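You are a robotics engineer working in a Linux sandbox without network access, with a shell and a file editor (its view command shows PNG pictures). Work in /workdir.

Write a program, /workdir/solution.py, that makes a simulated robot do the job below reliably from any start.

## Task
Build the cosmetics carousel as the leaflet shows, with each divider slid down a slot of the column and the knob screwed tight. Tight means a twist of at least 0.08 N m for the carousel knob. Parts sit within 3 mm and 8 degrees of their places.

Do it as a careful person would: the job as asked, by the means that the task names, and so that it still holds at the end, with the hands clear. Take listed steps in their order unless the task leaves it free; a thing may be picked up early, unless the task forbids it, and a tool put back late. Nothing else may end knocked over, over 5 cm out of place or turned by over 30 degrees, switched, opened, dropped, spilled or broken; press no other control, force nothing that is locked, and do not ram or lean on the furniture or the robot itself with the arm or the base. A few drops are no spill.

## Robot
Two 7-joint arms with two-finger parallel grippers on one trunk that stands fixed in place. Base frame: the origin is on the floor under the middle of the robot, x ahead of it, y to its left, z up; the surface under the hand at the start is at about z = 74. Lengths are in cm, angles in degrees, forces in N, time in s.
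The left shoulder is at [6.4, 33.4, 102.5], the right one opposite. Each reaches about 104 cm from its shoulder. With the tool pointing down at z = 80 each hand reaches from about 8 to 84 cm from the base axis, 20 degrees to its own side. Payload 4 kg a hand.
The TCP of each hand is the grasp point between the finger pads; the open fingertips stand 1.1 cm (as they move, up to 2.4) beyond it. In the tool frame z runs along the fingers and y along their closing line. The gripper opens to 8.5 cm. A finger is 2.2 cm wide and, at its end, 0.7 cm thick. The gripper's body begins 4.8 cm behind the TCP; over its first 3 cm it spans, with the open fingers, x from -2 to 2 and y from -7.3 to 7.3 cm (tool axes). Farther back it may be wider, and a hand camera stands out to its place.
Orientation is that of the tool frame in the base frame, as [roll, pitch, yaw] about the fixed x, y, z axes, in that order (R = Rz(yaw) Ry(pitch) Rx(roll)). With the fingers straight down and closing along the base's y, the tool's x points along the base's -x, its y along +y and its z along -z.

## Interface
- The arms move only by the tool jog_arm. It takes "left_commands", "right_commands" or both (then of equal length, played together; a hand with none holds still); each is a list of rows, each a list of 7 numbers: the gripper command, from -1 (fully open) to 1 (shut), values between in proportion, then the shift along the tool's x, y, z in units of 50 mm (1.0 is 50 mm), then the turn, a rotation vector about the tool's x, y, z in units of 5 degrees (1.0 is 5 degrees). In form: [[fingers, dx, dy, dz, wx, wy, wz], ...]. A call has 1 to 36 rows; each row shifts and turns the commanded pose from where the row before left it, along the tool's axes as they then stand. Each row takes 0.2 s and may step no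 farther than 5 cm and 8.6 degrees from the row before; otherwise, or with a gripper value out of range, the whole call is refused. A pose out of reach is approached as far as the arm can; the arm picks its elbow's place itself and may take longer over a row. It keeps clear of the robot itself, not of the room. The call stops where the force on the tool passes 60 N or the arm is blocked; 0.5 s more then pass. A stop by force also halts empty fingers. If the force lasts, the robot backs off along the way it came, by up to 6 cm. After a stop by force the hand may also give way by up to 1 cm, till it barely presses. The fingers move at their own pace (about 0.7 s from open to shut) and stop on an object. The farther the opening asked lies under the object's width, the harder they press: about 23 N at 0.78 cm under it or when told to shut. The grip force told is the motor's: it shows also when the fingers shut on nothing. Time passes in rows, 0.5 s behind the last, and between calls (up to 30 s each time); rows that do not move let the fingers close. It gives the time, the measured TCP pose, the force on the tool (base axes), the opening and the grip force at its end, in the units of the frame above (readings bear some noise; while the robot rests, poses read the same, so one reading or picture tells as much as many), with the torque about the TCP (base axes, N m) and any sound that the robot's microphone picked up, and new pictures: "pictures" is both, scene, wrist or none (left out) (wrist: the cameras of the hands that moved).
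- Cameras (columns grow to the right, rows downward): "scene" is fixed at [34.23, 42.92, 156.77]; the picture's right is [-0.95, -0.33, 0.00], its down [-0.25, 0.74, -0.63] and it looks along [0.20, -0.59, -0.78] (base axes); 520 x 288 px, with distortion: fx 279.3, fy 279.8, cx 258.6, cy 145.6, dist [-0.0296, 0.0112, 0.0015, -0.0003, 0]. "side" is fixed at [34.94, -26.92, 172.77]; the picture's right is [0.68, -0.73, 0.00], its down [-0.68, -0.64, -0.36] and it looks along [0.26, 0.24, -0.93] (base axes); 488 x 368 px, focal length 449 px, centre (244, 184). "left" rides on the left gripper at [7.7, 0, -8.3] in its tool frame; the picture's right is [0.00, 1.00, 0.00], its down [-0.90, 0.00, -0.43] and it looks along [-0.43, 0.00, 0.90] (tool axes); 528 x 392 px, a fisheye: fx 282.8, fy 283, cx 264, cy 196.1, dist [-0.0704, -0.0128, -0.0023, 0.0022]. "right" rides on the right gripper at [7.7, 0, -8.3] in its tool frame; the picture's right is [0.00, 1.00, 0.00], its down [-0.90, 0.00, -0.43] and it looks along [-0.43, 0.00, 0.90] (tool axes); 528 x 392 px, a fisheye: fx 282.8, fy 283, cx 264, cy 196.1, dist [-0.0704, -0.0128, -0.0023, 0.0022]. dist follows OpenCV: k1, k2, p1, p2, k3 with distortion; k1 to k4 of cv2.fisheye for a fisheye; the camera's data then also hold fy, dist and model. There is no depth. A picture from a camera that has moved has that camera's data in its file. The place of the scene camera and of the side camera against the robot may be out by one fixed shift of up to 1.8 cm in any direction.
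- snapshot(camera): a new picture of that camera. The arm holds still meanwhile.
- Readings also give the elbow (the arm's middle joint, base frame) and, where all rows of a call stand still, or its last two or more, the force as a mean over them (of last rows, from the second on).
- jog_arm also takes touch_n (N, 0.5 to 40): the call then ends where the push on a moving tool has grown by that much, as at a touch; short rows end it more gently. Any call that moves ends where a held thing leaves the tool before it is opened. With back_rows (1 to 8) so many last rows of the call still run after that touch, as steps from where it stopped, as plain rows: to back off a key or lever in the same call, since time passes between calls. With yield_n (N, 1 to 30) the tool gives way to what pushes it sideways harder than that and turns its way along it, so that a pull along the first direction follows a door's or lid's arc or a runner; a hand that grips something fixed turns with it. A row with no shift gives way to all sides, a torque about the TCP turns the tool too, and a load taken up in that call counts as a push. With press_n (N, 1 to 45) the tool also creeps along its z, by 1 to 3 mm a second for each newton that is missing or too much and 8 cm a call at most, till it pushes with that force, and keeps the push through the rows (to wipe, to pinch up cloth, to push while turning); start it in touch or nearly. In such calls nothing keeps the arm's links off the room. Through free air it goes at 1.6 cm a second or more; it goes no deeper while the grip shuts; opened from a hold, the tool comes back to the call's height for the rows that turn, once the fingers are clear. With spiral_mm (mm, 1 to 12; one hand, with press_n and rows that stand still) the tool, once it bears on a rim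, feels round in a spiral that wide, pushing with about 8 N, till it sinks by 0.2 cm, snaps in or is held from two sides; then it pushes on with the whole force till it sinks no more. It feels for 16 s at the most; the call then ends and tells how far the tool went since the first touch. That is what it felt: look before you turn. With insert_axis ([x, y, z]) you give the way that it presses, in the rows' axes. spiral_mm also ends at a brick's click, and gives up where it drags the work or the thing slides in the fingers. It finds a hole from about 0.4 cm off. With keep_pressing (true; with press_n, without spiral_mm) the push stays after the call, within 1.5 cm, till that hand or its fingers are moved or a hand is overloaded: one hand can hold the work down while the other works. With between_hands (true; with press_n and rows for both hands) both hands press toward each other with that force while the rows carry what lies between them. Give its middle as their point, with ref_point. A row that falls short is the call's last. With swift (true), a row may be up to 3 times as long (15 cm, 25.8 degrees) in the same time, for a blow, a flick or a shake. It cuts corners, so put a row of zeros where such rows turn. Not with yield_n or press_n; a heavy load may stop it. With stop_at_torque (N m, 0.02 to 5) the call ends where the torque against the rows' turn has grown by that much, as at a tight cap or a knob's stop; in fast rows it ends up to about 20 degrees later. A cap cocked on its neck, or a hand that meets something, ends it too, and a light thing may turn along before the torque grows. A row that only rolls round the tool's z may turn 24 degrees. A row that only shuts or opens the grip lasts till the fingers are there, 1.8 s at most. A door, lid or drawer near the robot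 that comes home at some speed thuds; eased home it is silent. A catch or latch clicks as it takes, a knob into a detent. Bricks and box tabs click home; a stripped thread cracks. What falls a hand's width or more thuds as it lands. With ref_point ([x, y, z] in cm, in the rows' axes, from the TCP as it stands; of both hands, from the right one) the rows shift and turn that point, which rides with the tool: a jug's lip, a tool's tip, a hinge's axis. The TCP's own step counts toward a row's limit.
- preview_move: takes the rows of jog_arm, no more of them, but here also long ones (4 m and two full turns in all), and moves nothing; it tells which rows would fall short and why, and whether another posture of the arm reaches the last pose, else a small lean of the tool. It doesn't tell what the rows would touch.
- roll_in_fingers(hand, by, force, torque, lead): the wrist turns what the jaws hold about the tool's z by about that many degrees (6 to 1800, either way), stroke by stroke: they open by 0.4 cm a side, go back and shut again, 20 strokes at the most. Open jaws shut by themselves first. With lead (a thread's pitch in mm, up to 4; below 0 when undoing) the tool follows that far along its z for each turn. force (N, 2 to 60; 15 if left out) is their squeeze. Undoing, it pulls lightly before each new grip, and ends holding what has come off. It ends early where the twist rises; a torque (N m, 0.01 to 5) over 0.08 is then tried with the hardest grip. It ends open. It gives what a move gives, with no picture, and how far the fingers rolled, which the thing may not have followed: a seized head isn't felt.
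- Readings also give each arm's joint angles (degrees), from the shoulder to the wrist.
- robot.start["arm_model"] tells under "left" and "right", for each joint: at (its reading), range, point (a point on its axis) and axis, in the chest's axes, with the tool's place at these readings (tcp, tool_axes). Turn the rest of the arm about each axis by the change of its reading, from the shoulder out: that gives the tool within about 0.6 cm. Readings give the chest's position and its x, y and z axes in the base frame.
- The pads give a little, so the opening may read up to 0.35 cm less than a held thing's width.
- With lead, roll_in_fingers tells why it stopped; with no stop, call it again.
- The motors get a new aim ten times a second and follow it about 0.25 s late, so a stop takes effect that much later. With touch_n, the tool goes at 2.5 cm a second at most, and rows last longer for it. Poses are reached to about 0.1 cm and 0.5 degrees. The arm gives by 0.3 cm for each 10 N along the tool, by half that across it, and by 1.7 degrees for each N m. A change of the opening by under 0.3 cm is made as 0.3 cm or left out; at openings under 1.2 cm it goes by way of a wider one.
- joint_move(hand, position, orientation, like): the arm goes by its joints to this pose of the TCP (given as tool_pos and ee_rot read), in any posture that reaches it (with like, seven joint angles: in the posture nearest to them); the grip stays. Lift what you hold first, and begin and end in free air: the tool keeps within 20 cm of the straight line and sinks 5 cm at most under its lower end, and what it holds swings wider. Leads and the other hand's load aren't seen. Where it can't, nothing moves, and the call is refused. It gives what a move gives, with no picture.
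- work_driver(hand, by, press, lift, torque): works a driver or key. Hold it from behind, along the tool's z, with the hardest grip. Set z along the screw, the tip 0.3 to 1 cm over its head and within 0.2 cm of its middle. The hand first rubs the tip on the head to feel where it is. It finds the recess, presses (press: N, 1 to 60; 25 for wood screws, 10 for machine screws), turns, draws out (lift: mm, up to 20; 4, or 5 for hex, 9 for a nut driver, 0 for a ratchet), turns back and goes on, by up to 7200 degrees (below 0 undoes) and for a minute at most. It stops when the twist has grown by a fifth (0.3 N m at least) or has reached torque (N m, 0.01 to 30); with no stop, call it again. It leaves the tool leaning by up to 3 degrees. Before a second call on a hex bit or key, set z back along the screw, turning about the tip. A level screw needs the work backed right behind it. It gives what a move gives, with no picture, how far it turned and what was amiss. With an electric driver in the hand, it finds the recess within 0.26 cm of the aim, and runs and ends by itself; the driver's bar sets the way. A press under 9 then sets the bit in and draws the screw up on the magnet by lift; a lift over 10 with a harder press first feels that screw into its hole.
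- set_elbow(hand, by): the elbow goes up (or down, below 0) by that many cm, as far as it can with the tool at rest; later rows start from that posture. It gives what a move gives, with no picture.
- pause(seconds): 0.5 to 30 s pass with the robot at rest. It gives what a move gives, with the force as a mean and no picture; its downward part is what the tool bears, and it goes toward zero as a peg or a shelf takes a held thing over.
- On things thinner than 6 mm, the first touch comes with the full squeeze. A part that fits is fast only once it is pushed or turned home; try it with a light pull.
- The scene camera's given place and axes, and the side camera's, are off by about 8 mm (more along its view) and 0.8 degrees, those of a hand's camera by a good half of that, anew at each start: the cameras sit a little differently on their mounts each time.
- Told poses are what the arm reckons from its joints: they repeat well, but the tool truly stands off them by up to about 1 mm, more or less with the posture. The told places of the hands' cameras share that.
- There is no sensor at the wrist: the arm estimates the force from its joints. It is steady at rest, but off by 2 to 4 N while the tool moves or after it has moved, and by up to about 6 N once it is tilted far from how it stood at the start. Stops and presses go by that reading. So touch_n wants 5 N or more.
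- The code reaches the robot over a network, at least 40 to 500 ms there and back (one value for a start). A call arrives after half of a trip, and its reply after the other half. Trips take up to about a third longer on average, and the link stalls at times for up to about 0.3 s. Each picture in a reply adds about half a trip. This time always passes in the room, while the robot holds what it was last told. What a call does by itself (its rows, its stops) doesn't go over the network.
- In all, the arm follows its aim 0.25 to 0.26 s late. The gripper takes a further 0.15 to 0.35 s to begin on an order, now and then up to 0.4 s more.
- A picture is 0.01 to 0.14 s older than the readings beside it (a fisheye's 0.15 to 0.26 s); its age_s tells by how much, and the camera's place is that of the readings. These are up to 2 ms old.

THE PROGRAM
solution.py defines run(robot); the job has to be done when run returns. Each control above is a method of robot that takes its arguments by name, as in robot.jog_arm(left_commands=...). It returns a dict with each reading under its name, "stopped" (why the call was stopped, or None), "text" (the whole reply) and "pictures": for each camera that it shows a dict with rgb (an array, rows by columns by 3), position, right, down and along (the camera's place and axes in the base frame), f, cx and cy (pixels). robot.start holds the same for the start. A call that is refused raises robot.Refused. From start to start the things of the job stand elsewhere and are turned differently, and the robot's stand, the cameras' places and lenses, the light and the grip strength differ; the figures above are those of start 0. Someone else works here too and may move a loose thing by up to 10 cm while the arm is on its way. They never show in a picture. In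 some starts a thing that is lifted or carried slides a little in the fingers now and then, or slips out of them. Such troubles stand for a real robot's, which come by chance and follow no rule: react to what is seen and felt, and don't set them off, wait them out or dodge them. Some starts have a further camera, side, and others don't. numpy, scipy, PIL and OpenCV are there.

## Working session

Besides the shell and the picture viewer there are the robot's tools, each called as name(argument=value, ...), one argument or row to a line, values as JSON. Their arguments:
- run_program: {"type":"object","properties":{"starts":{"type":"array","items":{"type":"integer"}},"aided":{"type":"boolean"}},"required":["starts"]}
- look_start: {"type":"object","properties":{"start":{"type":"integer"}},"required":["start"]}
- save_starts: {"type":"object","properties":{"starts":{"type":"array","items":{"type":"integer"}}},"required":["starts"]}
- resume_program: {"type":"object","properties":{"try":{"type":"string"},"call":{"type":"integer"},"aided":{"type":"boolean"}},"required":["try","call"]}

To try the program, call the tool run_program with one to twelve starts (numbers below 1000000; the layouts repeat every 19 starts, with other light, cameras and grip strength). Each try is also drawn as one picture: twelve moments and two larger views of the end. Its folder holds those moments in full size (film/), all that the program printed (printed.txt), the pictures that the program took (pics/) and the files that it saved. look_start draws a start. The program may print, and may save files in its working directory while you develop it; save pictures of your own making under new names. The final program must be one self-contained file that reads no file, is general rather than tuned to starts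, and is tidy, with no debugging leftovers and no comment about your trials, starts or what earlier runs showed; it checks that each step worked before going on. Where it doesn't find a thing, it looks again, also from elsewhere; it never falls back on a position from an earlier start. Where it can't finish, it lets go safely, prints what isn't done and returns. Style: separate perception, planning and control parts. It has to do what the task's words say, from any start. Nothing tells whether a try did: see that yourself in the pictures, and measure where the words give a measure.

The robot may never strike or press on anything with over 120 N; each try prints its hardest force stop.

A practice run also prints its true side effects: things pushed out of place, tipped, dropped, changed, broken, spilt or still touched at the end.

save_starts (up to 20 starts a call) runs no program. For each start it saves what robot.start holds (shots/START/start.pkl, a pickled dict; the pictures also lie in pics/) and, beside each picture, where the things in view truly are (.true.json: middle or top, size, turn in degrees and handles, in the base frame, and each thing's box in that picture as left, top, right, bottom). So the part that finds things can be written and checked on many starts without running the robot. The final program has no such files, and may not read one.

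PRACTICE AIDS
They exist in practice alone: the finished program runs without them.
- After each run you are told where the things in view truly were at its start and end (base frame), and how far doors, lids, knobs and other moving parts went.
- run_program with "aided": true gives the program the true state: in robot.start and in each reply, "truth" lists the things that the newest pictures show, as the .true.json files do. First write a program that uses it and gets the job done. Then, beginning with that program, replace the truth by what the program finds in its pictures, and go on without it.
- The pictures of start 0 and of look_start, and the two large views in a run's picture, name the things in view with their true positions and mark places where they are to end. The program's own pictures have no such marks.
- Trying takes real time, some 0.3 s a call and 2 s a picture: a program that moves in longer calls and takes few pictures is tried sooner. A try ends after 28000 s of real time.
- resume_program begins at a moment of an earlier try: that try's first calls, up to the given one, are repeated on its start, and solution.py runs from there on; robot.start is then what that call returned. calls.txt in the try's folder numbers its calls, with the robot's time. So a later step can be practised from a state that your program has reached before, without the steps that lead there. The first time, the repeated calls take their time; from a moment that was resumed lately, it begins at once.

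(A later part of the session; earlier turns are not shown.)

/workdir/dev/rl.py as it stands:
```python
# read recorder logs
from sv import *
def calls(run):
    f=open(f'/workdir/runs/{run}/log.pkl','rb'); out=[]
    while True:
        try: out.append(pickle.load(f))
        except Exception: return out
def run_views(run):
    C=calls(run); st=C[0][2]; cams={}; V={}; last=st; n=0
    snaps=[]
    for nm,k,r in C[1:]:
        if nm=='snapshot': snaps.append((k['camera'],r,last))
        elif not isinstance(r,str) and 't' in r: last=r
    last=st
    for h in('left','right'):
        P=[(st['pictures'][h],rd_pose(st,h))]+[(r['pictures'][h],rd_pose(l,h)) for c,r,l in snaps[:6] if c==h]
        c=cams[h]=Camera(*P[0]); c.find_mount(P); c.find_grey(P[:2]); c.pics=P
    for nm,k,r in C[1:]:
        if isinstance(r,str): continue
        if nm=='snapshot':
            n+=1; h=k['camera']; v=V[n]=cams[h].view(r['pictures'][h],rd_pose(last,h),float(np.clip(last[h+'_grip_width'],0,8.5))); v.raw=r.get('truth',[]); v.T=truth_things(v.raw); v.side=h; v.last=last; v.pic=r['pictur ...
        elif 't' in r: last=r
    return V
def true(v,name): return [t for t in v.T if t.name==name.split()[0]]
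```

```bash
cd /workdir; python3 dev/unused.py; awk 'length>100' src/*.py; diff -r cache/src_027 src; free -m
```

```text
unused ['_']
undefined set()
attrs {'as_euler', 'suppress', 'remove', 'normal', 'argmin', 'argmax', 'append', 'max', 'felt', 'uniform', 'inv', 'sort', 'fromkeys', 'namedtuple', 'permutation', 'min', 'Refused', 'items', 'as_rotvec', 'accumulate', 'sum', 'reverse', 'ndim', 'T', 'astype', 'get', 'reshape', 'norm', 'final', 'tolist', 'led', 'transpose', 'from_matrix', 'from_rotvec', 'solve', 'headings', 'snapshot', 'all', 'dataclass', 'mean', 'default_rng', 'any', 'as_matrix', 'pop', '_replace', 'from_euler', 'join', 'svd'}
spacing 'u_cache(maxsize=None)\ndef hand_skin(width):\n '
spacing 'u_cache(maxsize=None)\ndef halo(shape, gap):\n '
spacing 'dataclasses.dataclass\nclass Record:\n    """What'
diff -r cache/src_027/22_camera.py src/22_camera.py
0a1,8
> def rising_contrast(views, points, tangents):
>     """For each set of edge points: how well views from one place go from dark to bright there."""
>     pixels, normals = views[0].edge_marks(points, tangents)
>     steps = [lookup(view.tones(), pixels + 3 * normals) - lookup(view.tones(), pixels - 3 * normals)
>              for view in views]
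>     return sum(np.tanh(step.mean(2) / 30) for step in steps).mean(1)
> 
> 
24,28c32,34
<         pixels, normals = views[0].edge_marks(points[48:144] + shifts[:, None], tangents[48:144])
<         contrasts = [lookup(view.tones(), pixels + 3 * normals)
<                      - lookup(view.tones(), pixels - 3 * normals) for view in views]
<         scores = sum(np.tanh(contrast.mean(2) / 30) for contrast in contrasts).mean(1)
<         place = pose(shifts[scores.argmax()])
---
>         scores = [rising_contrast(views, points[48:144] + some[:, None], tangents[48:144])
>                   for some in np.array_split(shifts, 25)]
>         place = pose(shifts[np.concatenate(scores).argmax()])
diff -r cache/src_027/32_plan.py src/32_plan.py
193c193
<     def best_end(self, name, pinch, tools, costs):
---
>     def best_end(self, name, pinch, tools, costs, leeway=0.1):
198c198
<             if costs[index] < np.inf and all(gap > -0.1 for gap in gaps):
---
>             if costs[index] < np.inf and all(gap > -leeway for gap in gaps):
diff -r cache/src_027/40_control.py src/40_control.py
135c135
<         """Whether the jaws are as far apart as the planned pinch has it."""
---
>         """Whether the jaws are about as far apart as the planned pinch has it."""
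137c137
<         return max(width - 0.45, 0.1) < self.width < width + 0.45
---
>         return max(width - 0.6, 0.1) < self.width < width + 0.6
diff -r cache/src_027/50_job.py src/50_job.py
108a109,110
>         for view in views:
>             view.cache.clear()
220,223c222,226
<         index, _ = self.planner.best_end(arm.held.name, arm.plan.pinch, tools, costs)
<         if index is None:
<             raise BadGrip(f"the {arm.held.name} can't be put in place as it is held")
<         return index, tools[index]
---
>         for leeway in (0.1, 0.3):
>             index, _ = self.planner.best_end(arm.held.name, arm.plan.pinch, tools, costs, leeway)
>             if index is not None:
>                 return index, tools[index]
>         raise BadGrip(f"the {arm.held.name} can't be put in place as it is held")
263a267,268
>         if name in DIVIDERS and arm.width < 1 and arm.held.distance(PADS) > 0:
>             raise BadGrip(f"the {name} has slid to the very tips of the fingers")
372c377,383
<         """The next part in the leaflet's order; among the dividers, one that isn't stuck."""
---
>         """The next part in the leaflet's order. A divider that is stuck waits for the others,
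>         unless it lies in their way at the carousel."""
>         def waits(name):
>             record, thing = self.records[name], self.scene.things.get(name)
>             place = thing.position if thing else record.last_seen
>             return 0 if place is not None and self.scene.by_carousel(place, 11) else record.stuck
> 
374,375c385
<         peers = [name for name in missing if PARTS[name] == PARTS[missing[0]]]
<         return min(peers, key=lambda name: self.records[name].stuck)
---
>         return min((name for name in missing if PARTS[name] == PARTS[missing[0]]), key=waits)
               total        used        free      shared  buff/cache   available
Mem:            3984         339        2898          13         979        3645
Swap:              0           0           0
```

```bash
cd /workdir; grep -n "PADS" src/*.py; sed -n 195,330p src/50_job.py; grep -n "def distance" -A14 src/*.py | head -80
```

```text
src/12_models.py:53:PADS = 1.2 * UP
src/26_scene.py:296:    across, pivot, view = np.cross(Y, down), apply(inverse(held.pose), PADS), view.in_tool_frame()
src/26_scene.py:299:        slide = places[..., :3, :3] @ pivot + places[..., :3, 3] - PADS
src/26_scene.py:308:        swung = pose(PADS, turn(angle * Y)) @ pose(-PADS) @ held.pose
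src/26_scene.py:317:    swing = np.radians(np.cross(0.75 * Y, held.position - PADS))
src/50_job.py:267:        if name in DIVIDERS and arm.width < 1 and arm.held.distance(PADS) > 0:
            return
        arm = plan.arm
        arm.plan, arm.opening = plan, opening_for(plan.pinch)
        arm.go(raised(plan.tool, 4), raised(plan.tool, 2), step=2)
        arrived = arm.lower(plan.tool) <= 0.35
        hold = shifted(plan.hold, apply(inverse(arm.pose), plan.tool[:3, 3]) * [1, 0, 1])
        if arrived:
            arm.grip(0)
        if not (arrived and arm.grips()):
            record.fumbles += 1
            self.planner.failed += [plan.tool] * (record.fumbles > 1)
            raise Trouble(f"the fingers {'missed' if arrived else 'ran into'} the {name}")
        record.fumbles = 0
        arm.held = self.scene.things.pop(name).moved(hold)
        if name == "knob" and self.scene.on_rod(arm.load):
            record.reworks += 1
            if record.reworks % 2:
                self.leave(arm, self.scene.seats(name)[0])
                return
            arm.unscrew()
        arm.go(self.planner.way_out(arm, 1.5 if name == "foot" else 3.5), step=1.5)

    # ------------------------------------------------------------------------------------ placing

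    def choose_end(self, arm, goal):
        """Which of a goal's places to take the held part to, and the tool pose there."""
        tools, costs = self.planner.ends(arm, arm.held.pose, arm.plan.pinch, goal)
        for leeway in (0.1, 0.3):
            index, _ = self.planner.best_end(arm.held.name, arm.plan.pinch, tools, costs, leeway)
            if index is not None:
                return index, tools[index]
        raise BadGrip(f"the {arm.held.name} can't be put in place as it is held")

    def release(self, arm, place):
        """Lets go of the part, lifts the hand off it, and returns views of it."""
        thing, arm.held = arm.held.moved(place), None
        self.scene.things[thing.name] = thing
        try:
            arm.grip(opening_for(arm.plan.pinch))
            high, low = self.planner.peeks(arm, arm.pose, thing)
            arm.go(low, step=2)
            return [arm.look(), self.look_from(arm, high)]
        except Trouble:
            self.lose(thing.name)
            raise

    def set_down(self, arm, goal):
        """Puts the held part on the table, and sees how it lies."""
        name, record = arm.held.name, self.records[arm.held.name]
        self.look_at_hold(arm, raised(self.choose_end(arm, goal)[1], 2.5))
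        index, end = self.choose_end(arm, goal)
        self.travel(arm, raised(end, 2))
        if arm.lower(end, step=0.4) > 0.7 and not record.misses:
            record.misses += 1
            raise Trouble(f"something is in the way of the {name}")
        record.regrips += 1
        self.planner.failed += [end] * (record.regrips > 2)
        self.refind(name, self.release(arm, goal.places[index]))

    def aim(self, arm):
        """Sights the held part and its way in. Returns its seat, and the pose above that at which
        it starts to go in."""
        name, scene = arm.held.name, self.scene
        goal = self.planner.seated(arm.held)
        index, end = self.choose_end(arm, goal)
        marks, clearance = grid([0], [0], [0, -0.6, -1.2]), 1.3
        if name in DIVIDERS:
            marks, clearance = np.vstack([marks, grid([-1.8, 1.8], [-1.8, 1.8], [-2.0])]), 3.4
        tip = raised(scene.things["foot"].pose, FOOT.half[2])
        over = raised(end, goal.rise - arm.plan.pinch.drop + clearance)
        sights = self.planner.sights(arm, over, tip[:3, 3] + marks)
        views = [self.look_at_hold(arm, tool) for tool in sights]
        if name in DIVIDERS and arm.width < 1 and arm.held.distance(PADS) > 0:
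            raise BadGrip(f"the {name} has slid to the very tips of the fingers")
        if not scene.find_carousel(views):
            sights = [shifted(over, (-2, y, 9)) for y in (-7, 7)]
            scene.find_carousel([self.look_at_hold(arm, tool) for tool in sights])
            raise Trouble("the carousel isn't to be seen")
        if level_gap(scene.things["foot"].pose, tip) > 1.5:
            raise Trouble("the carousel isn't where it was")
        if name in DIVIDERS and scene.find_filled(views):
            raise Trouble("the column has turned")
        seat = scene.seats(name)[index]
        return seat, raised(seat, goal.rise)

    def enter(self, arm, entry):
        """Starts the held part onto the rod or into its slot; after a miss it aims a bit aside."""
        name, misses = arm.held.name, self.records[arm.held.name].misses
        depths = DEPTHS[arm.held.shape]
        aim = shifted(entry, 0.12 * min(misses, 1) * heading(137 * misses))
        over = raised(aim @ inverse(arm.held.pose), 1.4)
        arm.go(at_height(over, max(arm.pose[2, 3], over[2, 3])), over, step=2.5)
        self.look_at_hold(arm)
        tool = aim @ inverse(arm.held.pose)
        sunk = depths.led - arm.lower(raised(tool, 0.4), raised(tool, -depths.led), step=0.25)
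        if sunk < depths.felt and "dish" not in name:
            arm.feel_for_hole(5 if misses else 3)
        return self.is_in(arm, entry)

    def is_in(self, arm, entry):
        """Whether the held part's lower end is seen to be well down the rod or the slot."""
        self.look_at_hold(arm)
        shape = arm.held.shape
        ahead, leeway = (DIVIDER_HEAD, 0.55) if shape is DIVIDER else (0.0, 1.0)
        nose = np.array([ahead, 0, -shape.half[2]])
        way = apply(arm.load.pose, nose) - apply(entry, nose)
        return arm.grips() and -way[2] > DEPTHS[shape].seen and np.hypot(*way[:2]) < leeway

    def slide_home(self, arm, seat, entry):
        """Takes a part that has entered down to its seat; one that sticks is left to slide."""
        way = arm.load.position[2] - seat[2, 3] - arm.plan.pinch.drop
        return (way < 0.15 or arm.lower(raised(arm.pose, -way), touch=12.0) < 1
                or self.is_in(arm, entry))

    def insert(self, arm):
        """Takes the held part to its seat; the knob, onto its thread."""
        name = arm.held.name
        seat, entry = self.aim(arm)
        if not (self.enter(arm, entry) and (name == "knob" or self.slide_home(arm, seat, entry))):
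            self.records[name].misses += 1
            raise Trouble(f"the {name} didn't go in")
        self.leave(arm, seat)

    def leave(self, arm, seat):
        """Lets go of a part, the knob after screwing it down, and sees whether it sits right."""
        name, screwed = arm.held.name, arm.held.shape is KNOB
        self.tight = screwed and arm.screw()
        height = 0.7 if screwed else arm.load.position[2] - seat[2, 3]
        views = self.release(arm, seat)
        if not self.scene.shows(name, seat, height, views):
            self.scene.find_carousel(views)
            self.refind(name, views)
        if not self.is_seated(name):
            raise Trouble(f"the {name} doesn't sit right")
        if name in DIVIDERS:
            self.check_dividers(views)
src/10_shapes.py:55:    def distance(self, points):
src/10_shapes.py-56-        return self.flat_distance(np.hypot(points[..., 0], points[..., 1]), points[..., 2])
src/10_shapes.py-57-
src/10_shapes.py-58-    def edges(self, eye):
src/10_shapes.py-59-        """Points and directions of the rims, and of the outline as it is seen from the eye."""
src/10_shapes.py-60-        points, tangents = [self.points], [self.tangents]
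src/10_shapes.py-61-        for (r0, z0), (r1, z1) in self.sides():
src/10_shapes.py-62-            if z1 - z0 < 0.15 or max(r0, r1) == 0:
src/10_shapes.py-63-                continue
src/10_shapes.py-64-            cosine = (r0 + (r1 - r0) / (z1 - z0) * (eye[2] - z0)) / (np.hypot(*eye[:2]) + 1e-9)
src/10_shapes.py-65-            for sign in (-1, 1) if abs(cosine) < 1 else ():
src/10_shapes.py-66-                angle = np.arctan2(eye[1], eye[0]) + sign * np.arccos(cosine)
src/10_shapes.py-67-                ends = [np.array([r * np.cos(angle), r * np.sin(angle), z])
src/10_shapes.py-68-                        for r, z in ((r0, z0), (r1, z1))]
src/10_shapes.py-69-                points.append(along_line(*ends, min(self.spacing, 0.25)))
--
src/10_shapes.py:98:    def distance(self, points):
src/10_shapes.py-99-        flat = self.flat_distance(points[..., 0], points[..., 1])
src/10_shapes.py-100-        return np.maximum(flat, np.abs(points[..., 2]) - self.half[2])
src/10_shapes.py-101-
src/10_shapes.py-102-    def edges(self, eye):
src/10_shapes.py-103-        return self.points, self.tangents
src/10_shapes.py-104-
src/10_shapes.py-105-
src/10_shapes.py-106-class Plate(Drawn):
src/10_shapes.py-107-    """A drawn shape whose two corners at the low end of x are rounded."""
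src/10_shapes.py-108-
src/10_shapes.py-109-    def __init__(self, outline, height, corner, colour, spacing):
src/10_shapes.py-110-        self.corner = corner
src/10_shapes.py-111-        super().__init__([outline], height, colour, spacing)
src/10_shapes.py-112-        outward = self.outward(self.points)
--
src/10_shapes.py:123:    def distance(self, points):
src/10_shapes.py-124-        rounded = np.linalg.norm(self.outward(points), axis=-1) - self.corner
src/10_shapes.py-125-        return np.maximum(super().distance(points), rounded)
src/10_shapes.py-126-
src/10_shapes.py-127-
--
src/20_view.py:198:    def distance(self, points):
src/20_view.py-199-        return self.shape.distance((points - self.position) @ self.pose[:3, :3])
src/20_view.py-200-
src/20_view.py-201-    def skin(self):
src/20_view.py-202-        return apply(self.pose, self.shape.skin)
src/20_view.py-203-
src/20_view.py-204-    def hides(self, points, eye, depth=0.03):
src/20_view.py-205-        """Which of the points lie behind this thing, seen from the eye."""
src/20_view.py-206-        rays = unit(eye - points)
src/20_view.py-207-        towards = self.position - points
src/20_view.py-208-        middle = (towards * rays).sum(1)
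src/20_view.py-209-        radius = self.shape.radius - min(depth, 0)
src/20_view.py-210-        half = np.sqrt(np.maximum(radius ** 2 - (towards ** 2).sum(1) + middle ** 2, 0))
src/20_view.py-211-        first = np.maximum(middle - half, 0.06)
src/20_view.py-212-        last = np.minimum(middle + half, np.linalg.norm(eye - points, axis=1))
--
src/26_scene.py:34:    def distance(self, points):
src/26_scene.py-35-        cells = np.moveaxis((points - self.low) / self.cell, -1, 0)
src/26_scene.py-36-        return ndimage.map_coordinates(self.field, cells, order=1, mode="nearest")
src/26_scene.py-37-
src/26_scene.py-38-
src/26_scene.py-39-class Scene:
src/26_scene.py-40-    """What is known of the things on the table. A part that is held or lost isn't among them."""
src/26_scene.py-41-
src/26_scene.py-42-    def __init__(self):
src/26_scene.py-43-        self.things, self.scenery, self.built = {}, [], []
src/26_scene.py-44-        self.table, self.survey_views = TABLE_GUESS, []
src/26_scene.py-45-
src/26_scene.py-46-    def others(self, *names):
src/26_scene.py-47-        return [thing for thing in self.things.values() if thing.name not in names]
src/26_scene.py-48-
src/26_scene.py:49:    def distance(self, points, ignore=(), most=4.0):
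src/26_scene.py-50-        """How far points are from the nearest surface, up to a limit."""
src/26_scene.py-51-        gaps = np.minimum(points[:, 2] - self.table, most)
src/26_scene.py-52-        for cloth in self.scenery[1:]:
src/26_scene.py-53-            gaps = np.minimum(gaps, cloth.distance(points))
src/26_scene.py-54-        low, high = points.min(0) - most, points.max(0) + most
src/26_scene.py-55-        for thing in self.others(*ignore):
src/26_scene.py-56-            nearest = np.clip(thing.position, low, high)
src/26_scene.py-57-            if np.linalg.norm(thing.position - nearest) < thing.shape.radius:
src/26_scene.py-58-                local = (points - thing.position) @ thing.pose[:3, :3]
src/26_scene.py-59-                near = np.flatnonzero(np.all(np.abs(local) < thing.shape.half + most, axis=1))
```

```bash
cd /workdir; cat src/12_models.py | sed -n 1,140p; cat dev/p2.sh; ls runs 2>/dev/null | tail -15; ls
```

```text
def dish(radius, height):
    low, high, floor, inner = -height / 2, height / 2, 0.4 - height / 2, radius - 0.33
    return Turned([(BORE, low), (radius, low), (radius, high - 0.04), (inner, high - 0.17),
                   (inner, floor), (BORE, floor)], "cream", 0.5)


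def ring(radius, levels, colour, spacing):
    outline = [(BORE, levels[0]), *((radius, z) for z in levels), (BORE, levels[-1])]
    return Turned(outline, colour, spacing)


def rectangle(length, width):
    return np.array([(-1, -1), (1, -1), (1, 1), (-1, 1)]) * (length / 2, width / 2)


def slotted_outline():
    slot = [(1.8, -1.8), (1.8, -0.28), (1.45, -0.28), (1.45, -0.55), (0.9, -0.55), (0.9, 0.55),
            (1.45, 0.55), (1.45, 0.28), (1.8, 0.28)]
    return [spin(angle)[:2, :2] @ corner for angle in (0, 90, 180, 270) for corner in slot]


BORE = 0.45
FOOT = Turned([(0, -7), (7, -7), (7, -5.7), (6.7, -5.4), (0.4, -5.4), (0.4, 6.8), (0.3, 7),
               (0, 7)], "dark", 0.5)
BEARING = ring(2.62, (-0.45, -0.13, 0.17, 0.45), "steel", 0.25)
LARGE_DISH = dish(8.52, 2.2)
COLUMN = Drawn([slotted_outline(), Turned.circle(BORE, 0, 0.2)[:, :2]], 9.0, "cream", 0.4)
DIVIDER = Plate([(-3.4, -0.2), (3.05, -0.2), (3.05, -0.45), (3.38, -0.45), (3.38, 0.45),
                 (3.05, 0.45), (3.05, 0.2), (-3.4, 0.2)], 8.8, 0.56, "pink", 0.4)
SMALL_DISH = dish(5.22, 1.5)
WASHER = ring(1.39, (-0.2, 0.2), "dark", 0.2)
KNOB = Turned([(BORE, -1.5), (0.9, -1.5), (0.9, -0.1), (1.4, 0.22), (1.4, 1.2), (1.1, 1.5),
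               (0, 1.5), (0, 0), (BORE, 0)], "gold", 0.15)
ROD_TIP = Turned([(0, -1.5), (0.4, -1.5), (0.4, 1.32), (0.3, 1.5), (0, 1.5)], "steel", 0.1,
                 rings=[(0.4, 0.22), (0.4, 1.32), (0.3, 1.5)])
BOARD = Drawn([rectangle(27, 78)], 0.9, "wood", 0.9, 0.1)
HOLDER = Drawn([rectangle(5.4, 2.4), rectangle(5.2, 0.6)], 1.9, "wood", 1.0)
LEAFLET = Drawn([[(-9.65, -13.25), (9.65, -13.25), (0, 13.25)]], 41.5, "paper", 1.2, 0.1)

DIVIDERS = [f"divider {number}" for number in (1, 2, 3, 4)]
# The parts in the leaflet's order, each with the height of its middle in the carousel.
PARTS = {"foot": (FOOT, 7.0), "bearing": (BEARING, 2.05), "large dish": (LARGE_DISH, 3.6),
         "column": (COLUMN, 7.4), **dict.fromkeys(DIVIDERS, (DIVIDER, 7.3)),
         "small dish": (SMALL_DISH, 12.65), "washer": (WASHER, 12.5), "knob": (KNOB, 14.25)}
# The parts by which the carousel can be found, and the heights of its level surfaces.
GUIDES = ("foot", "large dish", "column", "small dish")
FLOORS = {"foot": 1.6, "large dish": 2.9, "small dish": 12.3}
# How far a seated divider's middle is from the rod, and from its own head.
SLOT_RADIUS, DIVIDER_HEAD = 4.4, 3.2
SPINS, QUARTERS = spins(range(0, 360, 15)), spins(range(0, 360, 90))

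OPEN = 8.5
PADS = 1.2 * UP
TOOL_LENGTH = 31.0
# Straight stretches of one open finger's outline, as pairs of ends in the tool frame.
FINGER_OUTLINE = np.array([
    (1.042, -4.942, 0.768, 1.018, -4.393, 0.791),
    (0.704, -4.263, 1.040, -0.904, -4.264, 0.992),
    (-1.061, -4.263, 0.853, -1.076, -4.262, -2.137),
    (0.728, -5.553, -1.906, 0.704, -5.563, 0.149),
    (0.775, -6.628, -3.453, 0.749, -6.097, -3.237),
    (1.223, -7.058, -6.261, 1.219, -7.306, -4.375),
    (1.698, -3.130, -4.749, 1.724, -2.271, -5.757),
    (1.747, -3.354, -6.272, 1.722, -3.903, -5.632),
    (1.069, -1.130, -4.932, 1.039, -0.643, -4.940),
    (1.057, -0.408, -5.034, 1.045, -0.017, -5.126),
    (-1.024, -6.109, -4.077, -1.142, -6.019, -5.302),
    (1.236, -7.106, -3.642, 1.238, -6.685, -3.526),
]).reshape(-1, 2, 3)


def finger_tip(width):
    """How far the finger tips stand beyond the TCP at an opening."""
    return float(np.sqrt(5.706 ** 2 - (width / 2 - 0.5) ** 2) - 3.25)


def block(x, y, z):
    """A box, as a pose and half sizes, from its ranges along the three axes."""
    ranges = np.array([x, y, z], float)
    return pose(ranges.mean(1)), np.abs(ranges[:, 1] - ranges[:, 0]) / 2


def link(a, b, half_x):
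    """The box of a finger link between two pivots in the tool's y and z."""
    way = b - a
    frame = pose([0, *(a + b) / 2], turn([bearing_of(way), 0, 0]))
    return frame, np.array([half_x, np.linalg.norm(way) / 2 + 0.45, 0.58])


def gripper_boxes(width):
    """The boxes of the fingers and the palm at an opening; pads and finger backs come first."""
    tip, gap = finger_tip(width), width / 2
    swing = 0.58 - np.arcsin((gap - 0.55) / 5.76)
    ends, links = [], []
    for side in (np.array([1, 1]), np.array([-1, 1])):
        knuckle, heel = side * (gap + 0.77, tip - 4.45), side * (gap + 2.57, tip - 5.1)
        crank = side * (3.06 + 3.17 * np.cos(swing), 3.17 * np.sin(swing) - 8.36)
        ends += [block((-1.1, 1.1), side[0] * (gap + np.array([0, 0.72])), (tip - 3.75, tip)),
                 block((-0.8, 0.8), side[0] * (gap + np.array([0.7, 1.35])),
                       (tip - 4.4, tip - 0.75))]
        links += [link(side * (1.32, -7.76), knuckle, 1.8), link(knuckle, heel, 0.9),
                  link(crank, heel, 1.35), link(side * (3.06, -8.36), crank, 1.35)]
    return ends + links + [block((-2, 2), (-2.5, 2.5), (-7.8, -4.8))]


def box_skin(box, spacing):
    frame, half = box
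    cells = grid(*(np.linspace(-h, h, int(np.ceil(2 * h / spacing)) + 1) for h in half))
    return apply(frame, cells[np.any(np.abs(cells) > half - 1e-6, axis=1)])


@functools.lru_cache(maxsize=None)
def hand_skin(width):
    """Points all over the hand, its camera and the wrist, and the room that each is to keep."""
    boxes = gripper_boxes(width)
    boxes += [block((-3.2, 3.2), (-3.8, 3.8), (-10, -7.8)),
              block((-5.5, -3), (-1.7, 1.7), (-12, -8)),
              block((6.2, 10), (-1.7, 1.7), (-11.6, -7.8)),
              block((3, 7), (-1.2, 1.2), (-12, -10)),
              block((4, 8.3), (-4.7, 4.7), (-21, -13.5))]
    fingers = np.vstack([box_skin(box, 0.6) for box in boxes[:4]])
    body = np.vstack([box_skin(box, 1.3) for box in boxes[4:]]
                     + [Turned.circle(3.9, z, 1.2) for z in (-10, -11.3, -12.6)]
                     + [Turned.circle(5.0, z, 2.0) for z in np.arange(-36.0, -13.0, 2.0)])
    return np.vstack([fingers, body]), np.r_[np.full(len(fingers), 0.1), 0.3 - 0.04 * body[:, 2]]


(python3 $1 "range(19,29)" $2 > /tmp/a1 2>&1 & python3 $1 "range(29,38)" $2 > /tmp/a2 2>&1; wait); cat /tmp/a1 /tmp/a2
026_start1064
026_start1084
026_start111
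027_start119
027_start120
027_start121
027_start122
027_start123
027_start124
027_start125
027_start126
027_start127
027_start128
027_start129
027_start130
cache
dev
pics
runs
shots
solution.py
src
start0
tools_truth.py
v
```

```bash
cd /workdir; sed -n 280,345p src/26_scene.py; cat dev/w9.py; cat dev/up2.py
```

```text
    if len(points) < 8:
        return 0.0
    marks = Marks(view, thing.pose, points, tangents, 2.5)
    spots = 1 / (np.linalg.norm(marks.pixels - marks.pixels[:, None], axis=2) < 2.5).sum(1)
    weights = spots / np.sqrt((marks.normals @ marks.normals.T) ** 8 @ spots)
    sides = marks.pixels + np.array([[[3]], [[-3]]]) * marks.normals
    coloured = 0.4 + 0.6 * lookup(view.likeness(thing.shape.colour), sides).max(0)
    evidence = marks.misses(thing.pose, 2.0)[1] * coloured - CHANCE
    return spots.sum() * np.average(evidence, weights=weights)


def find_in_hand(held, view, others):
    """Fits a held thing, given in the tool's frame. The jaws fix it along their closing line, but
    it may have slid between them, most likely downward, or swung about the pads."""
    others = [other.moved(inverse(view.tool) @ other.pose) for other in others]
    down = unit(-view.tool[2, :3] * [1, 0, 1])
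    across, pivot, view = np.cross(Y, down), apply(inverse(held.pose), PADS), view.in_tool_frame()

    def oddness(places):
        slide = places[..., :3, :3] @ pivot + places[..., :3, 3] - PADS
        angle = np.degrees(np.arccos(np.clip(places[..., :3, 2] @ held.axis, -1, 1)))
        fall = slide @ down
        return (np.log1p(np.square(fall / np.where(fall > 0, 0.5, 0.2)))
                + 1.7 * np.log1p(np.square(slide @ across / 0.15))
                + 1.7 * np.log1p(np.square(angle / 2.5)))

    slides, rough = grid(np.arange(-1.2, 3.4, 0.15), spread(0.9, 0.15)) @ [down, across], []
    for angle in (*spread(6, 1.5), *range(-45, -8, 3), *range(9, 46, 3)):
        swung = pose(PADS, turn(angle * Y)) @ pose(-PADS) @ held.pose
        places = shifted(np.tile(swung, (len(slides), 1, 1)), slides)
        points, tangents = held.moved(shifted(swung, 0.5 * down)).visible_edges(view, others, 400)
        evidence = view.backing(places, points, tangents, 2) / (len(points) + 30)
        score = 60 * evidence - oddness(places)
        rough.append((score.max(), places[score.argmax()]))
    starts = [shifted(held.pose, fall * down) for fall in (0, 0.3, 0.6, 0.9, 1.2)]
    starts += [place for _, place in sorted(rough, key=lambda entry: -entry[0])[:5]]
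    doubt = np.diag([0, 0.03, 0, 0.4, 0.75, 0.4])
    swing = np.radians(np.cross(0.75 * Y, held.position - PADS))
    doubt[:3, [0, 2, 4]] = np.c_[0.04 * across, 0.2 * down, swing]
    fits = [fit(held.moved(place), [view], doubt, others)[0] for place in starts]
    return max(fits, key=lambda thing: explained(thing, view, others) - oddness(thing.pose))


from cs import *
def cover(h,w=0.4):
    pad=grid(spread(1.0,.2),[0],finger_tip(w)-np.arange(.1,2.2,.2)); return (h.distance(pad)<0.02).mean()
for c in cases(runs_for('011,012,013,014,015,025,026',sys.argv[1]),['carousel']):
    V=c['views']; v=V[-1]; h=v.held
    if h is None or h.shape is not DIVIDER or abs(h.pose[1,1])<.9: continue
    t=raw([v],'divider',apply(v.tool,h.position)); e=errs('divider',v.tool@h.pose,t) if t else (9,9)
    vt=v.holding(None).in_tool_frame(); P,T=h.visible_edges(vt,[]); s=Marks(vt,h.pose,P,T,2.5).misses(h.pose,1.5)[1].mean() if len(P)>7 else -1
    print(c['id'],'cover %.2f'%cover(h),'pads',apply(inverse(h.pose),PADS).round(1)[[0,2]],'tilt %.0f'%angle_between(h.axis*np.sign(-h.axis[2]),-UP),'expl %.1f'%explained(h,vt,[]),'sup %.2f'%s,'tint %.2f'%tint(h,[vt]),'err %.2f %.0f'%e,flush=True)
# rebuild views of an unaided run from its pictures
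from cs import *
from p1 import FA,fa
from PIL import Image
import os
def picture(run,n):
    p=glob.glob(f'/workdir/runs/{run}/pics/{n:03d}_[lr]*.png') if isinstance(n,int) else [f'/workdir/runs/{run}/pics/{n}.png']
    j=json.load(open(p[0][:-3]+'json')); j['rgb']=np.array(Image.open(p[0]).convert('RGB')); return j,p[0].split('_')[-1][:-4]
ST=calls('026_start1084')[0][2]
def told(side):
    r=Rotation.from_euler('xyz',ST[side+'_ee_rot'],degrees=True).as_matrix(); return inverse(pose(ST[side+'_tool_pos'],r))@told_pose(ST['pictures'][side])
def shot(run,n):
    j,side=picture(run,n); return (j,told_pose(j)@inverse(told(side))),side
def setup(run):
    ns=sorted(int(os.path.basename(p)[:3]) for p in glob.glob(f'/workdir/runs/{run}/pics/*.png'))
    ns=[n for n in ns if n>0][:6]; shots={h:[shot(run,'000_'+h)[0]] for h in('left','right')}
    for n in ns: s,h=shot(run,n); shots[h].append(s)
    cams={}; V=[]
    for h in shots:
        c=cams[h]=Camera(*shots[h][0]); c.find_mount(shots[h]); c.find_grey(shots[h][:2]); V+=[c.view(*s) for s in shots[h]]
    S=Scene(); S.find_setting(V); S.find_parts(PARTS,V)
    view=lambda n,w=OPEN:(lambda s,h:cams[h].view(*s,w))(*shot(run,n))
    return S,[FA(h,ST,cams[h]) for h in('left','right')],view
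def build(S,xy,upto,yaw=0):
    for nm in PARTS:
        if nm==upto: break
        S.things[nm].pose=pose([*xy,81]) if nm=='foot' else S.seats(nm)[0]
        if nm=='column': S.things[nm].pose=S.things[nm].pose@pose(rotation=spin(yaw))
        S.built.append(nm)
```

```bash
cd /workdir; sed -n 1,195p src/50_job.py
```

```text
# ==================================================================================================
# The job
# ==================================================================================================

PATIENCE = 14  # so many troubles, or regrips, are borne with each part
# How far each shape is led onto the rod or into its slot at first, short of what depth it feels
# for the hole, and how deep it then has to be seen.
Depths = collections.namedtuple("Depths", "led felt seen")
DEPTHS = {**{shape: Depths(1.2, 0.7, 0.6) for shape, _ in PARTS.values()},
          DIVIDER: Depths(1.2, 0.98, 0.9), KNOB: Depths(0.9, 0.38, 0.17)}


@dataclasses.dataclass
class Record:
    """What has happened with one part so far."""

    last_seen: np.ndarray = None
    regrips: int = 0  # times that it was set down on the table
    fumbles: int = 0  # grips in a row that didn't get it
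    stuck: int = 0  # times that no grip was found
    misses: int = 0  # times that it didn't go where it was to go
    reworks: int = 0  # times that it was gripped anew on its thread
    troubles: int = 0


class Builder:
    """Builds the carousel part by part, looking before and after each step."""

    def __init__(self, robot):
        self.link = Link(robot)
        self.arms = [Arm(self.link, side) for side in ("left", "right")]
        self.scene = Scene()
        self.planner = Planner(self.scene, self.arms)
        self.records = {name: Record() for name in PARTS}
        self.reseats, self.tight = 0, False

    # ------------------------------------------------------------------------------------- moving

    def travel(self, arm, tool):
        try:
            way = self.planner.route(arm, tool)
            if way is None:
                raise OutOfReach(arm, "has no free way to")
            arm.go(*way)
        except OutOfReach:
            self.planner.failed.append(tool)
            raise

    def park(self, arm):
        place = self.planner.rest(arm)
        if level_gap(arm.pose, place) > 3:
            self.travel(arm, place)
            arm.raise_elbow()

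    def unwind(self, arm):
        """Brings an arm, by its joints, into an easy posture high over the table."""
        arm.move(at_height(arm.pose, max(arm.pose[2, 3], self.scene.table + 28)))
        arm.unwind(pose([50, 0.7 * arm.reach.shoulder[1], self.scene.table + 33], facing(0)))

    def employ(self, arm):
        """Takes the other arm out of this one's way, and readies this one."""
        self.park(next(other for other in self.arms if other is not arm))
        if arm.wound_up():
            self.unwind(arm)

    # ------------------------------------------------------------------------------------ looking

    def look_from(self, arm, tool):
        self.travel(arm, tool)
        return arm.look()

    def look_at_hold(self, arm, tool=None):
        """Takes a view, from a tool pose if one is given, and sees how the part is held."""
        view = arm.look() if tool is None else self.look_from(arm, tool)
        arm.held = find_in_hand(arm.held, view, self.scene.others())
        return view.holding(arm.held)

    def shot_pair(self, x, y, apart, z, lean):
        """Brings the open hands to either side of a place, and returns a shot of each."""
        tools = [pose([x, y + sign * apart, z], facing(0, lean)) for sign in (1, -1)]
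        self.link.jog({arm.side: arm.rows_through([tool]) for arm, tool in zip(self.arms, tools)})
        return [arm.shot() for arm in self.arms]

    def calibrated_views(self, pairs):
        views = []
        for arm, shots in zip(self.arms, zip(*pairs)):
            arm.camera.find_mount(shots)
            arm.camera.find_grey(shots[:2])
            views += [arm.camera.view(*shot) for shot in shots]
        return views

    def survey(self):
        """Finds the board from near the robot, then everything else from over the board."""
        pairs, height = [[arm.camera.first_shot for arm in self.arms]], self.scene.table + 27
        for arm in self.arms:
            arm.raise_elbow()
        for x, apart, lean in ((47, 14, 20), (54, 12, 30), (58, 30, 30)):
            pairs.append(self.shot_pair(x, 0, apart, height, lean))
            if self.scene.find_setting(self.calibrated_views(pairs)):
                break
        else:
            raise Trouble("the parts board isn't to be seen")
        x, y, _ = self.scene.things["board"].position
        pairs.append(self.shot_pair(x - 3, y, 29, height - 1, 22))
        pairs.append(self.shot_pair(x, y, 12, height + 1, 28))
        views = self.calibrated_views(pairs)
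        self.scene.find_setting(views)
        self.scene.find_parts(PARTS, views)
        for view in views:
            view.cache.clear()

    def overview(self, points):
        """Views from over each of the points."""
        views = []
        for arm, tool in filter(None, map(self.planner.overlook, points)):
            try:
                self.employ(arm)
                arm.opening = OPEN
                views.append(self.look_from(arm, tool))
            except OutOfReach as trouble:
                self.unwind(trouble.arm)
        return views

    def hunt(self, name):
        """Looks for a missing part round where it was last seen, then all over the table. Its fall
        may have moved the carousel."""
        scene, record = self.scene, self.records[name]
        middle, record.last_seen = record.last_seen, None
        if middle is not None:
            views = self.overview(middle + [(0, 9, 0), (-8, 0, 0), (0, -9, 0)])
            if scene.by_carousel(middle, 18) and scene.find_carousel(views):
                scene.find_filled(views)
            scene.search(name, scene.volume(views, middle, (24, 24), 0.6), scene.seats(name)[:4])
        if name not in scene.things:
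            points = scene.things["board"].position + grid((-22, 0), (-32, -11, 11, 32), [0])
            scene.find_parts([name], self.overview(points))
        if name not in scene.things:
            raise Trouble(f"the {name} isn't to be found")

    def lose(self, name):
        """Gives up what is known of a part, so that it is hunted for next."""
        self.records[name].last_seen = self.scene.things.pop(name).position

    def refind(self, name, views):
        self.records[name].last_seen = self.scene.things[name].position
        if not self.scene.refind(name, views):
            raise Trouble(f"the {name} isn't where it was")

    # --------------------------------------------------------------------------------- picking up

    def plan_move(self, name, earlier=None):
        record = self.records[name]
        plan = record.fumbles < 3 and self.planner.next_move(name, earlier, record.regrips)
        if not plan:
            self.dislodge(name)
            raise Trouble(f"there is no room or reach to grip the {name}")
        return plan

    def dislodge(self, name):
        """Has a part that can't be gripped looked at anew; if that didn't help, drags it first."""
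        record, thing = self.records[name], self.scene.things[name]
        way = (record.stuck or record.fumbles) and self.planner.drag(thing, record.stuck)
        record.stuck, record.fumbles = record.stuck + 1, 0
        if way:
            arm, tool, shift = way
            self.employ(arm)
            arm.grip(0.3)
            self.travel(arm, raised(tool, 4))
            arm.lower(raised(tool, -0.8), step=0.4)
            arm.drag(shift)
            arm.move(raised(arm.pose, 5), step=2)
        self.lose(name)

    def approach(self, name):
        """Looks closely at a part until the plan for it stands, and returns that."""
        plan = self.plan_move(name)
        for _ in range(3):
            arm, earlier = plan.arm, plan
            self.employ(arm)
            arm.opening = opening_for(plan.pinch)
            peeks = self.planner.peeks(arm, plan.tool, self.scene.things[name])
            self.refind(name, [self.look_from(arm, tool) for tool in peeks])
            plan = self.plan_move(name, earlier)
            if plan.arm is arm and alike(plan.tool, earlier.tool):
                return plan
        self.employ(plan.arm)
        self.travel(plan.arm, raised(plan.tool, 5))
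        return plan

    def fetch(self, name):
        """Grips a part and lifts it clear, unless a close look shows it in its seat. A knob that
        is on the rod already is screwed on further or, if that didn't help, undone."""
        plan, record = self.approach(name), self.records[name]
        if self.is_seated(name):
            return
```

```bash
cd /workdir; cat dev/cs.py | head -30; grep -n "def pinches" -B3 -A60 src/3*.py | head -150
```

```text
from rl import *
SH={**{n:s for n,(s,_) in PARTS.items()},'board':BOARD,'leaflet':LEAFLET}
def mk(t): return None if t is None else Thing(t[0],HOLDER if 'holder' in t[0] else SH[t[0]],t[1].copy())
def cases(runs,kinds):
    for run in runs:
        V=run_views(run); f=open(f'/workdir/runs/{run}/cases.pkl','rb')
        while True:
            try: c=pickle.load(f)
            except EOFError: break
            if c['kind'] not in kinds or any(n is None for n,_ in c['views']): continue
            c['views']=[V[n].holding(mk(h)) if h else V[n] for n,h in c['views']]; c['id']=f"{run[1:3]}_{run.split('start')[1]}/{c['call']}"
            if 'things' in c:
                S=c['scene']=Scene(); S.things={t[0]:mk(t) for t in c['things']}; S.built=c['built']; S.scenery=[S.things.get('leaflet',S.things['board'])]
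            yield c
def runs_for(pat,part=None):
    R=sorted(p.split('/')[-2] for q in pat.split(',') for p in glob.glob(f'/workdir/runs/{q}*/cases.pkl')); return R if part is None else R[int(part)::2]
def raw(views,name,near):
    c=[t for v in views[::-1] for t in v.raw if name.split()[0] in t['name'] and 'centre' in t]
    return min(c,key=lambda t:np.linalg.norm(np.array(t['centre'])-near)) if c else None
def errs(name,place,t):
    tl=angle_between(place[:3,2],UP); tt=t['tilt']
    if name!='knob' and 'dish' not in name: tl,tt=min(tl,180-tl),min(tt,180-tt)
    return np.linalg.norm(place[:3,3]-t['centre']),abs(tl-tt)
def pic(view,things,size=380,gamma=.8,txt='',others=()):
    P=[apply(t.pose,t.visible_edges(view,others)[0]) for t in things]; uv=view.project(np.vstack([t.skin() for t in things[:1]])); uv=np.clip(uv,0,view.size)
    return show(view,P[0],size,r=(uv.max(0)-uv.min(0)).max()/2*1.2+15,c=(uv.min(0)+uv.max(0))/2,gamma=gamma,txt=txt,pts2=P[1] if len(P)>1 else None)
```

```bash
cd /workdir; grep -n "Pinch" src/*.py | head; sed -n 1,110p src/32_plan.py
```

```text
src/32_plan.py:4:Pinch = collections.namedtuple("Pinch", "anchor axis width floor drop")
src/32_plan.py:19:    FOOT: [Pinch((0, 0, 5.2), Y, 0.8, ANY, 0.0)],
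src/32_plan.py:20:    BEARING: [Pinch((0, 0, 0), Y, 5.1, -0.55, 0.3)],
src/32_plan.py:21:    LARGE_DISH: both_ways(Pinch((8.33, 0, 0), X, 0.3, -0.5, 0.15)),
src/32_plan.py:22:    COLUMN: [Pinch((0, 0, 3.2), Y, 3.6, ANY, 0.1), Pinch((0, 0, 1.0), Y, 3.6, ANY, 0.2)],
src/32_plan.py:24:        Pinch((0.5, 0, 3.15), Y, 0.4, ANY, 0.1), Pinch((0, 0, 3.6), X, 6.8, ANY, 4.4),
src/32_plan.py:25:        Pinch((-2.4, 0, 3.3), Y, 0.4, ANY, None), Pinch((-2.4, 0, 0), Y, 0.4, ANY, None),
src/32_plan.py:26:        Pinch((2.9, 0, 0), Y, 0.85, ANY, None), Pinch((0, 0, 1.0), X, 6.8, ANY, None)),
src/32_plan.py:27:    SMALL_DISH: both_ways(Pinch((5.05, 0, 0), X, 0.3, -0.17, 0.15)),
src/32_plan.py:28:    WASHER: [Pinch((0, 0, 0), Y, 2.7, -0.4, 0.35)],
# How a shape is pinched, in its own frame: the point between the pads, the closing line, the width
# there, the least height of the finger tips, and from how far over its seat it is let go (None for
# a pinch that can't seat it).
Pinch = collections.namedtuple("Pinch", "anchor axis width floor drop")
# Where a part is to go: its possible poses with a cost for each, how far above them it sets out,
# and whether that is its seat in the carousel.
Goal = collections.namedtuple("Goal", "places costs rise final")
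# A grip: the arm, its tool pose, the part's pose in the tool frame, the pinch, and its goal.
Plan = collections.namedtuple("Plan", "arm tool hold pinch goal")

ANY = -np.inf


def both_ways(*pinches):
    return [pinch._replace(axis=sign * pinch.axis) for pinch in pinches for sign in (1, -1)]


PINCHES = {
    FOOT: [Pinch((0, 0, 5.2), Y, 0.8, ANY, 0.0)],
    BEARING: [Pinch((0, 0, 0), Y, 5.1, -0.55, 0.3)],
    LARGE_DISH: both_ways(Pinch((8.33, 0, 0), X, 0.3, -0.5, 0.15)),
    COLUMN: [Pinch((0, 0, 3.2), Y, 3.6, ANY, 0.1), Pinch((0, 0, 1.0), Y, 3.6, ANY, 0.2)],
    DIVIDER: both_ways(
        Pinch((0.5, 0, 3.15), Y, 0.4, ANY, 0.1), Pinch((0, 0, 3.6), X, 6.8, ANY, 4.4),
        Pinch((-2.4, 0, 3.3), Y, 0.4, ANY, None), Pinch((-2.4, 0, 0), Y, 0.4, ANY, None),
        Pinch((2.9, 0, 0), Y, 0.85, ANY, None), Pinch((0, 0, 1.0), X, 6.8, ANY, None)),
    SMALL_DISH: both_ways(Pinch((5.05, 0, 0), X, 0.3, -0.17, 0.15)),
    WASHER: [Pinch((0, 0, 0), Y, 2.7, -0.4, 0.35)],
    KNOB: [Pinch((0, 0, 0.6), Y, 2.8, ANY, 0.25)],
}
# The turns that lay a shape on its side, about the line along which it is then pinched.
LYING = {COLUMN: 90 * Y, KNOB: 90 * Y, DIVIDER: 90 * X}
FLIP = pose(rotation=turn(180 * X))
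LEANS = np.array([pose(rotation=turn(lean * Y))
                  for lean in (-45, -36, -25, -12, 0, 12, 24, 35, 45, 55, 63)])
PAD_HALF = 1.1
WORST = 40.0  # the highest cost at which a grip is still tried


def opening_for(pinch):
    return min(pinch.width + 2.2, OPEN)


def tip_corners(*widths):
    """The corners of both finger tips at each of the openings, in the tool frame."""
    return np.array([(x, side * (width / 2 + y), finger_tip(width)) for width in widths
                     for x, y, side in grid((-PAD_HALF, PAD_HALF), (0, 0.72), (-1, 1))])


def bites(thing, tools, width):
    """For tool poses: whether both pads get a hold on a thing."""
    depths = finger_tip(width) - np.arange(0.1, 2 * PAD_HALF, 0.2)
    pads = [grid(spread(1.0, 0.2), [side * max(width / 2 - 0.15, 0)], depths) for side in (1, -1)]
    return np.all([thing.distance(apply(tools, pad)).min(1) < 0.02 for pad in pads], axis=0)


def equivalents(thing):
    """The poses of a thing that look alike."""
    if thing.shape.round:
        tipped = spin(bearing_of(thing.axis)) @ turn(angle_between(thing.axis, UP) * Y)
        return pose(thing.position, tipped) @ SPINS
    turns = QUARTERS if thing.shape is COLUMN else QUARTERS[:1]
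    return thing.pose @ np.concatenate([turns, turns @ FLIP])


def slant(tools):
    """A cost for tool poses that lean, most of all sideways or with the camera low."""
    x, y, z = np.degrees(np.arcsin(np.clip(np.moveaxis(tools[..., 2, :3], -1, 0), -1, 1)))
    return np.where(x > 0, x / 55, x / 30) ** 2 + (y / 12) ** 2 + np.maximum(z + 25, 0) ** 2 / 30


def blindness(plan):
    """A cost for a grip at which the camera looks along a divider's head, and so can hardly tell
    how the divider hangs."""
    x, y, _ = apply(inverse(plan.hold), plan.arm.camera.mount[:3, 3])
    return max(3 - np.hypot(x - DIVIDER_HEAD, y), 0)


def detour(places, position):
    """A cost for carrying a part from a position to places."""
    return 0.01 * np.linalg.norm(places[:, :3, 3] - position, axis=1)


class Planner:
    """Chooses grips, places and ways that the arms can reach and that keep clear of the scene.
    It shuns the tool poses that have failed."""

    def __init__(self, scene, arms):
        self.scene, self.arms, self.failed = scene, arms, []

    def room(self, tool, width, held=None, ignore=()):
        """The least gap that the hand, and what it holds, keep to the scene."""
        points, margins = hand_skin(round(width * 5) / 5)
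        gap = (self.scene.distance(apply(tool, points), ignore) - margins).min()
        if held:
            gap = min(gap, self.scene.distance(apply(tool, held.skin()), ignore).min())
        return float(gap)

    def effort(self, arm, tools, rise):
        """The cost of working at tool poses, and up to some height over them."""
        cost = slant(tools) + (arm.reach.strain(tools) + arm.reach.strain(raised(tools, rise))) / 2
        return cost + sum(3.0 * alike(tools, tool) for tool in self.failed)

    # -------------------------------------------------------------------------------------- goals

    def free_spot(self, name, wish, radius):
        """A roomy place on the bare table in front of the board, near the wished one."""
        scene = self.scene
        front = scene.things["board"].position[0] - BOARD.half[0]
        spots = grid(np.arange(front - 18, front - 3, 1.5), spread(42, 1.5), [scene.table])
```

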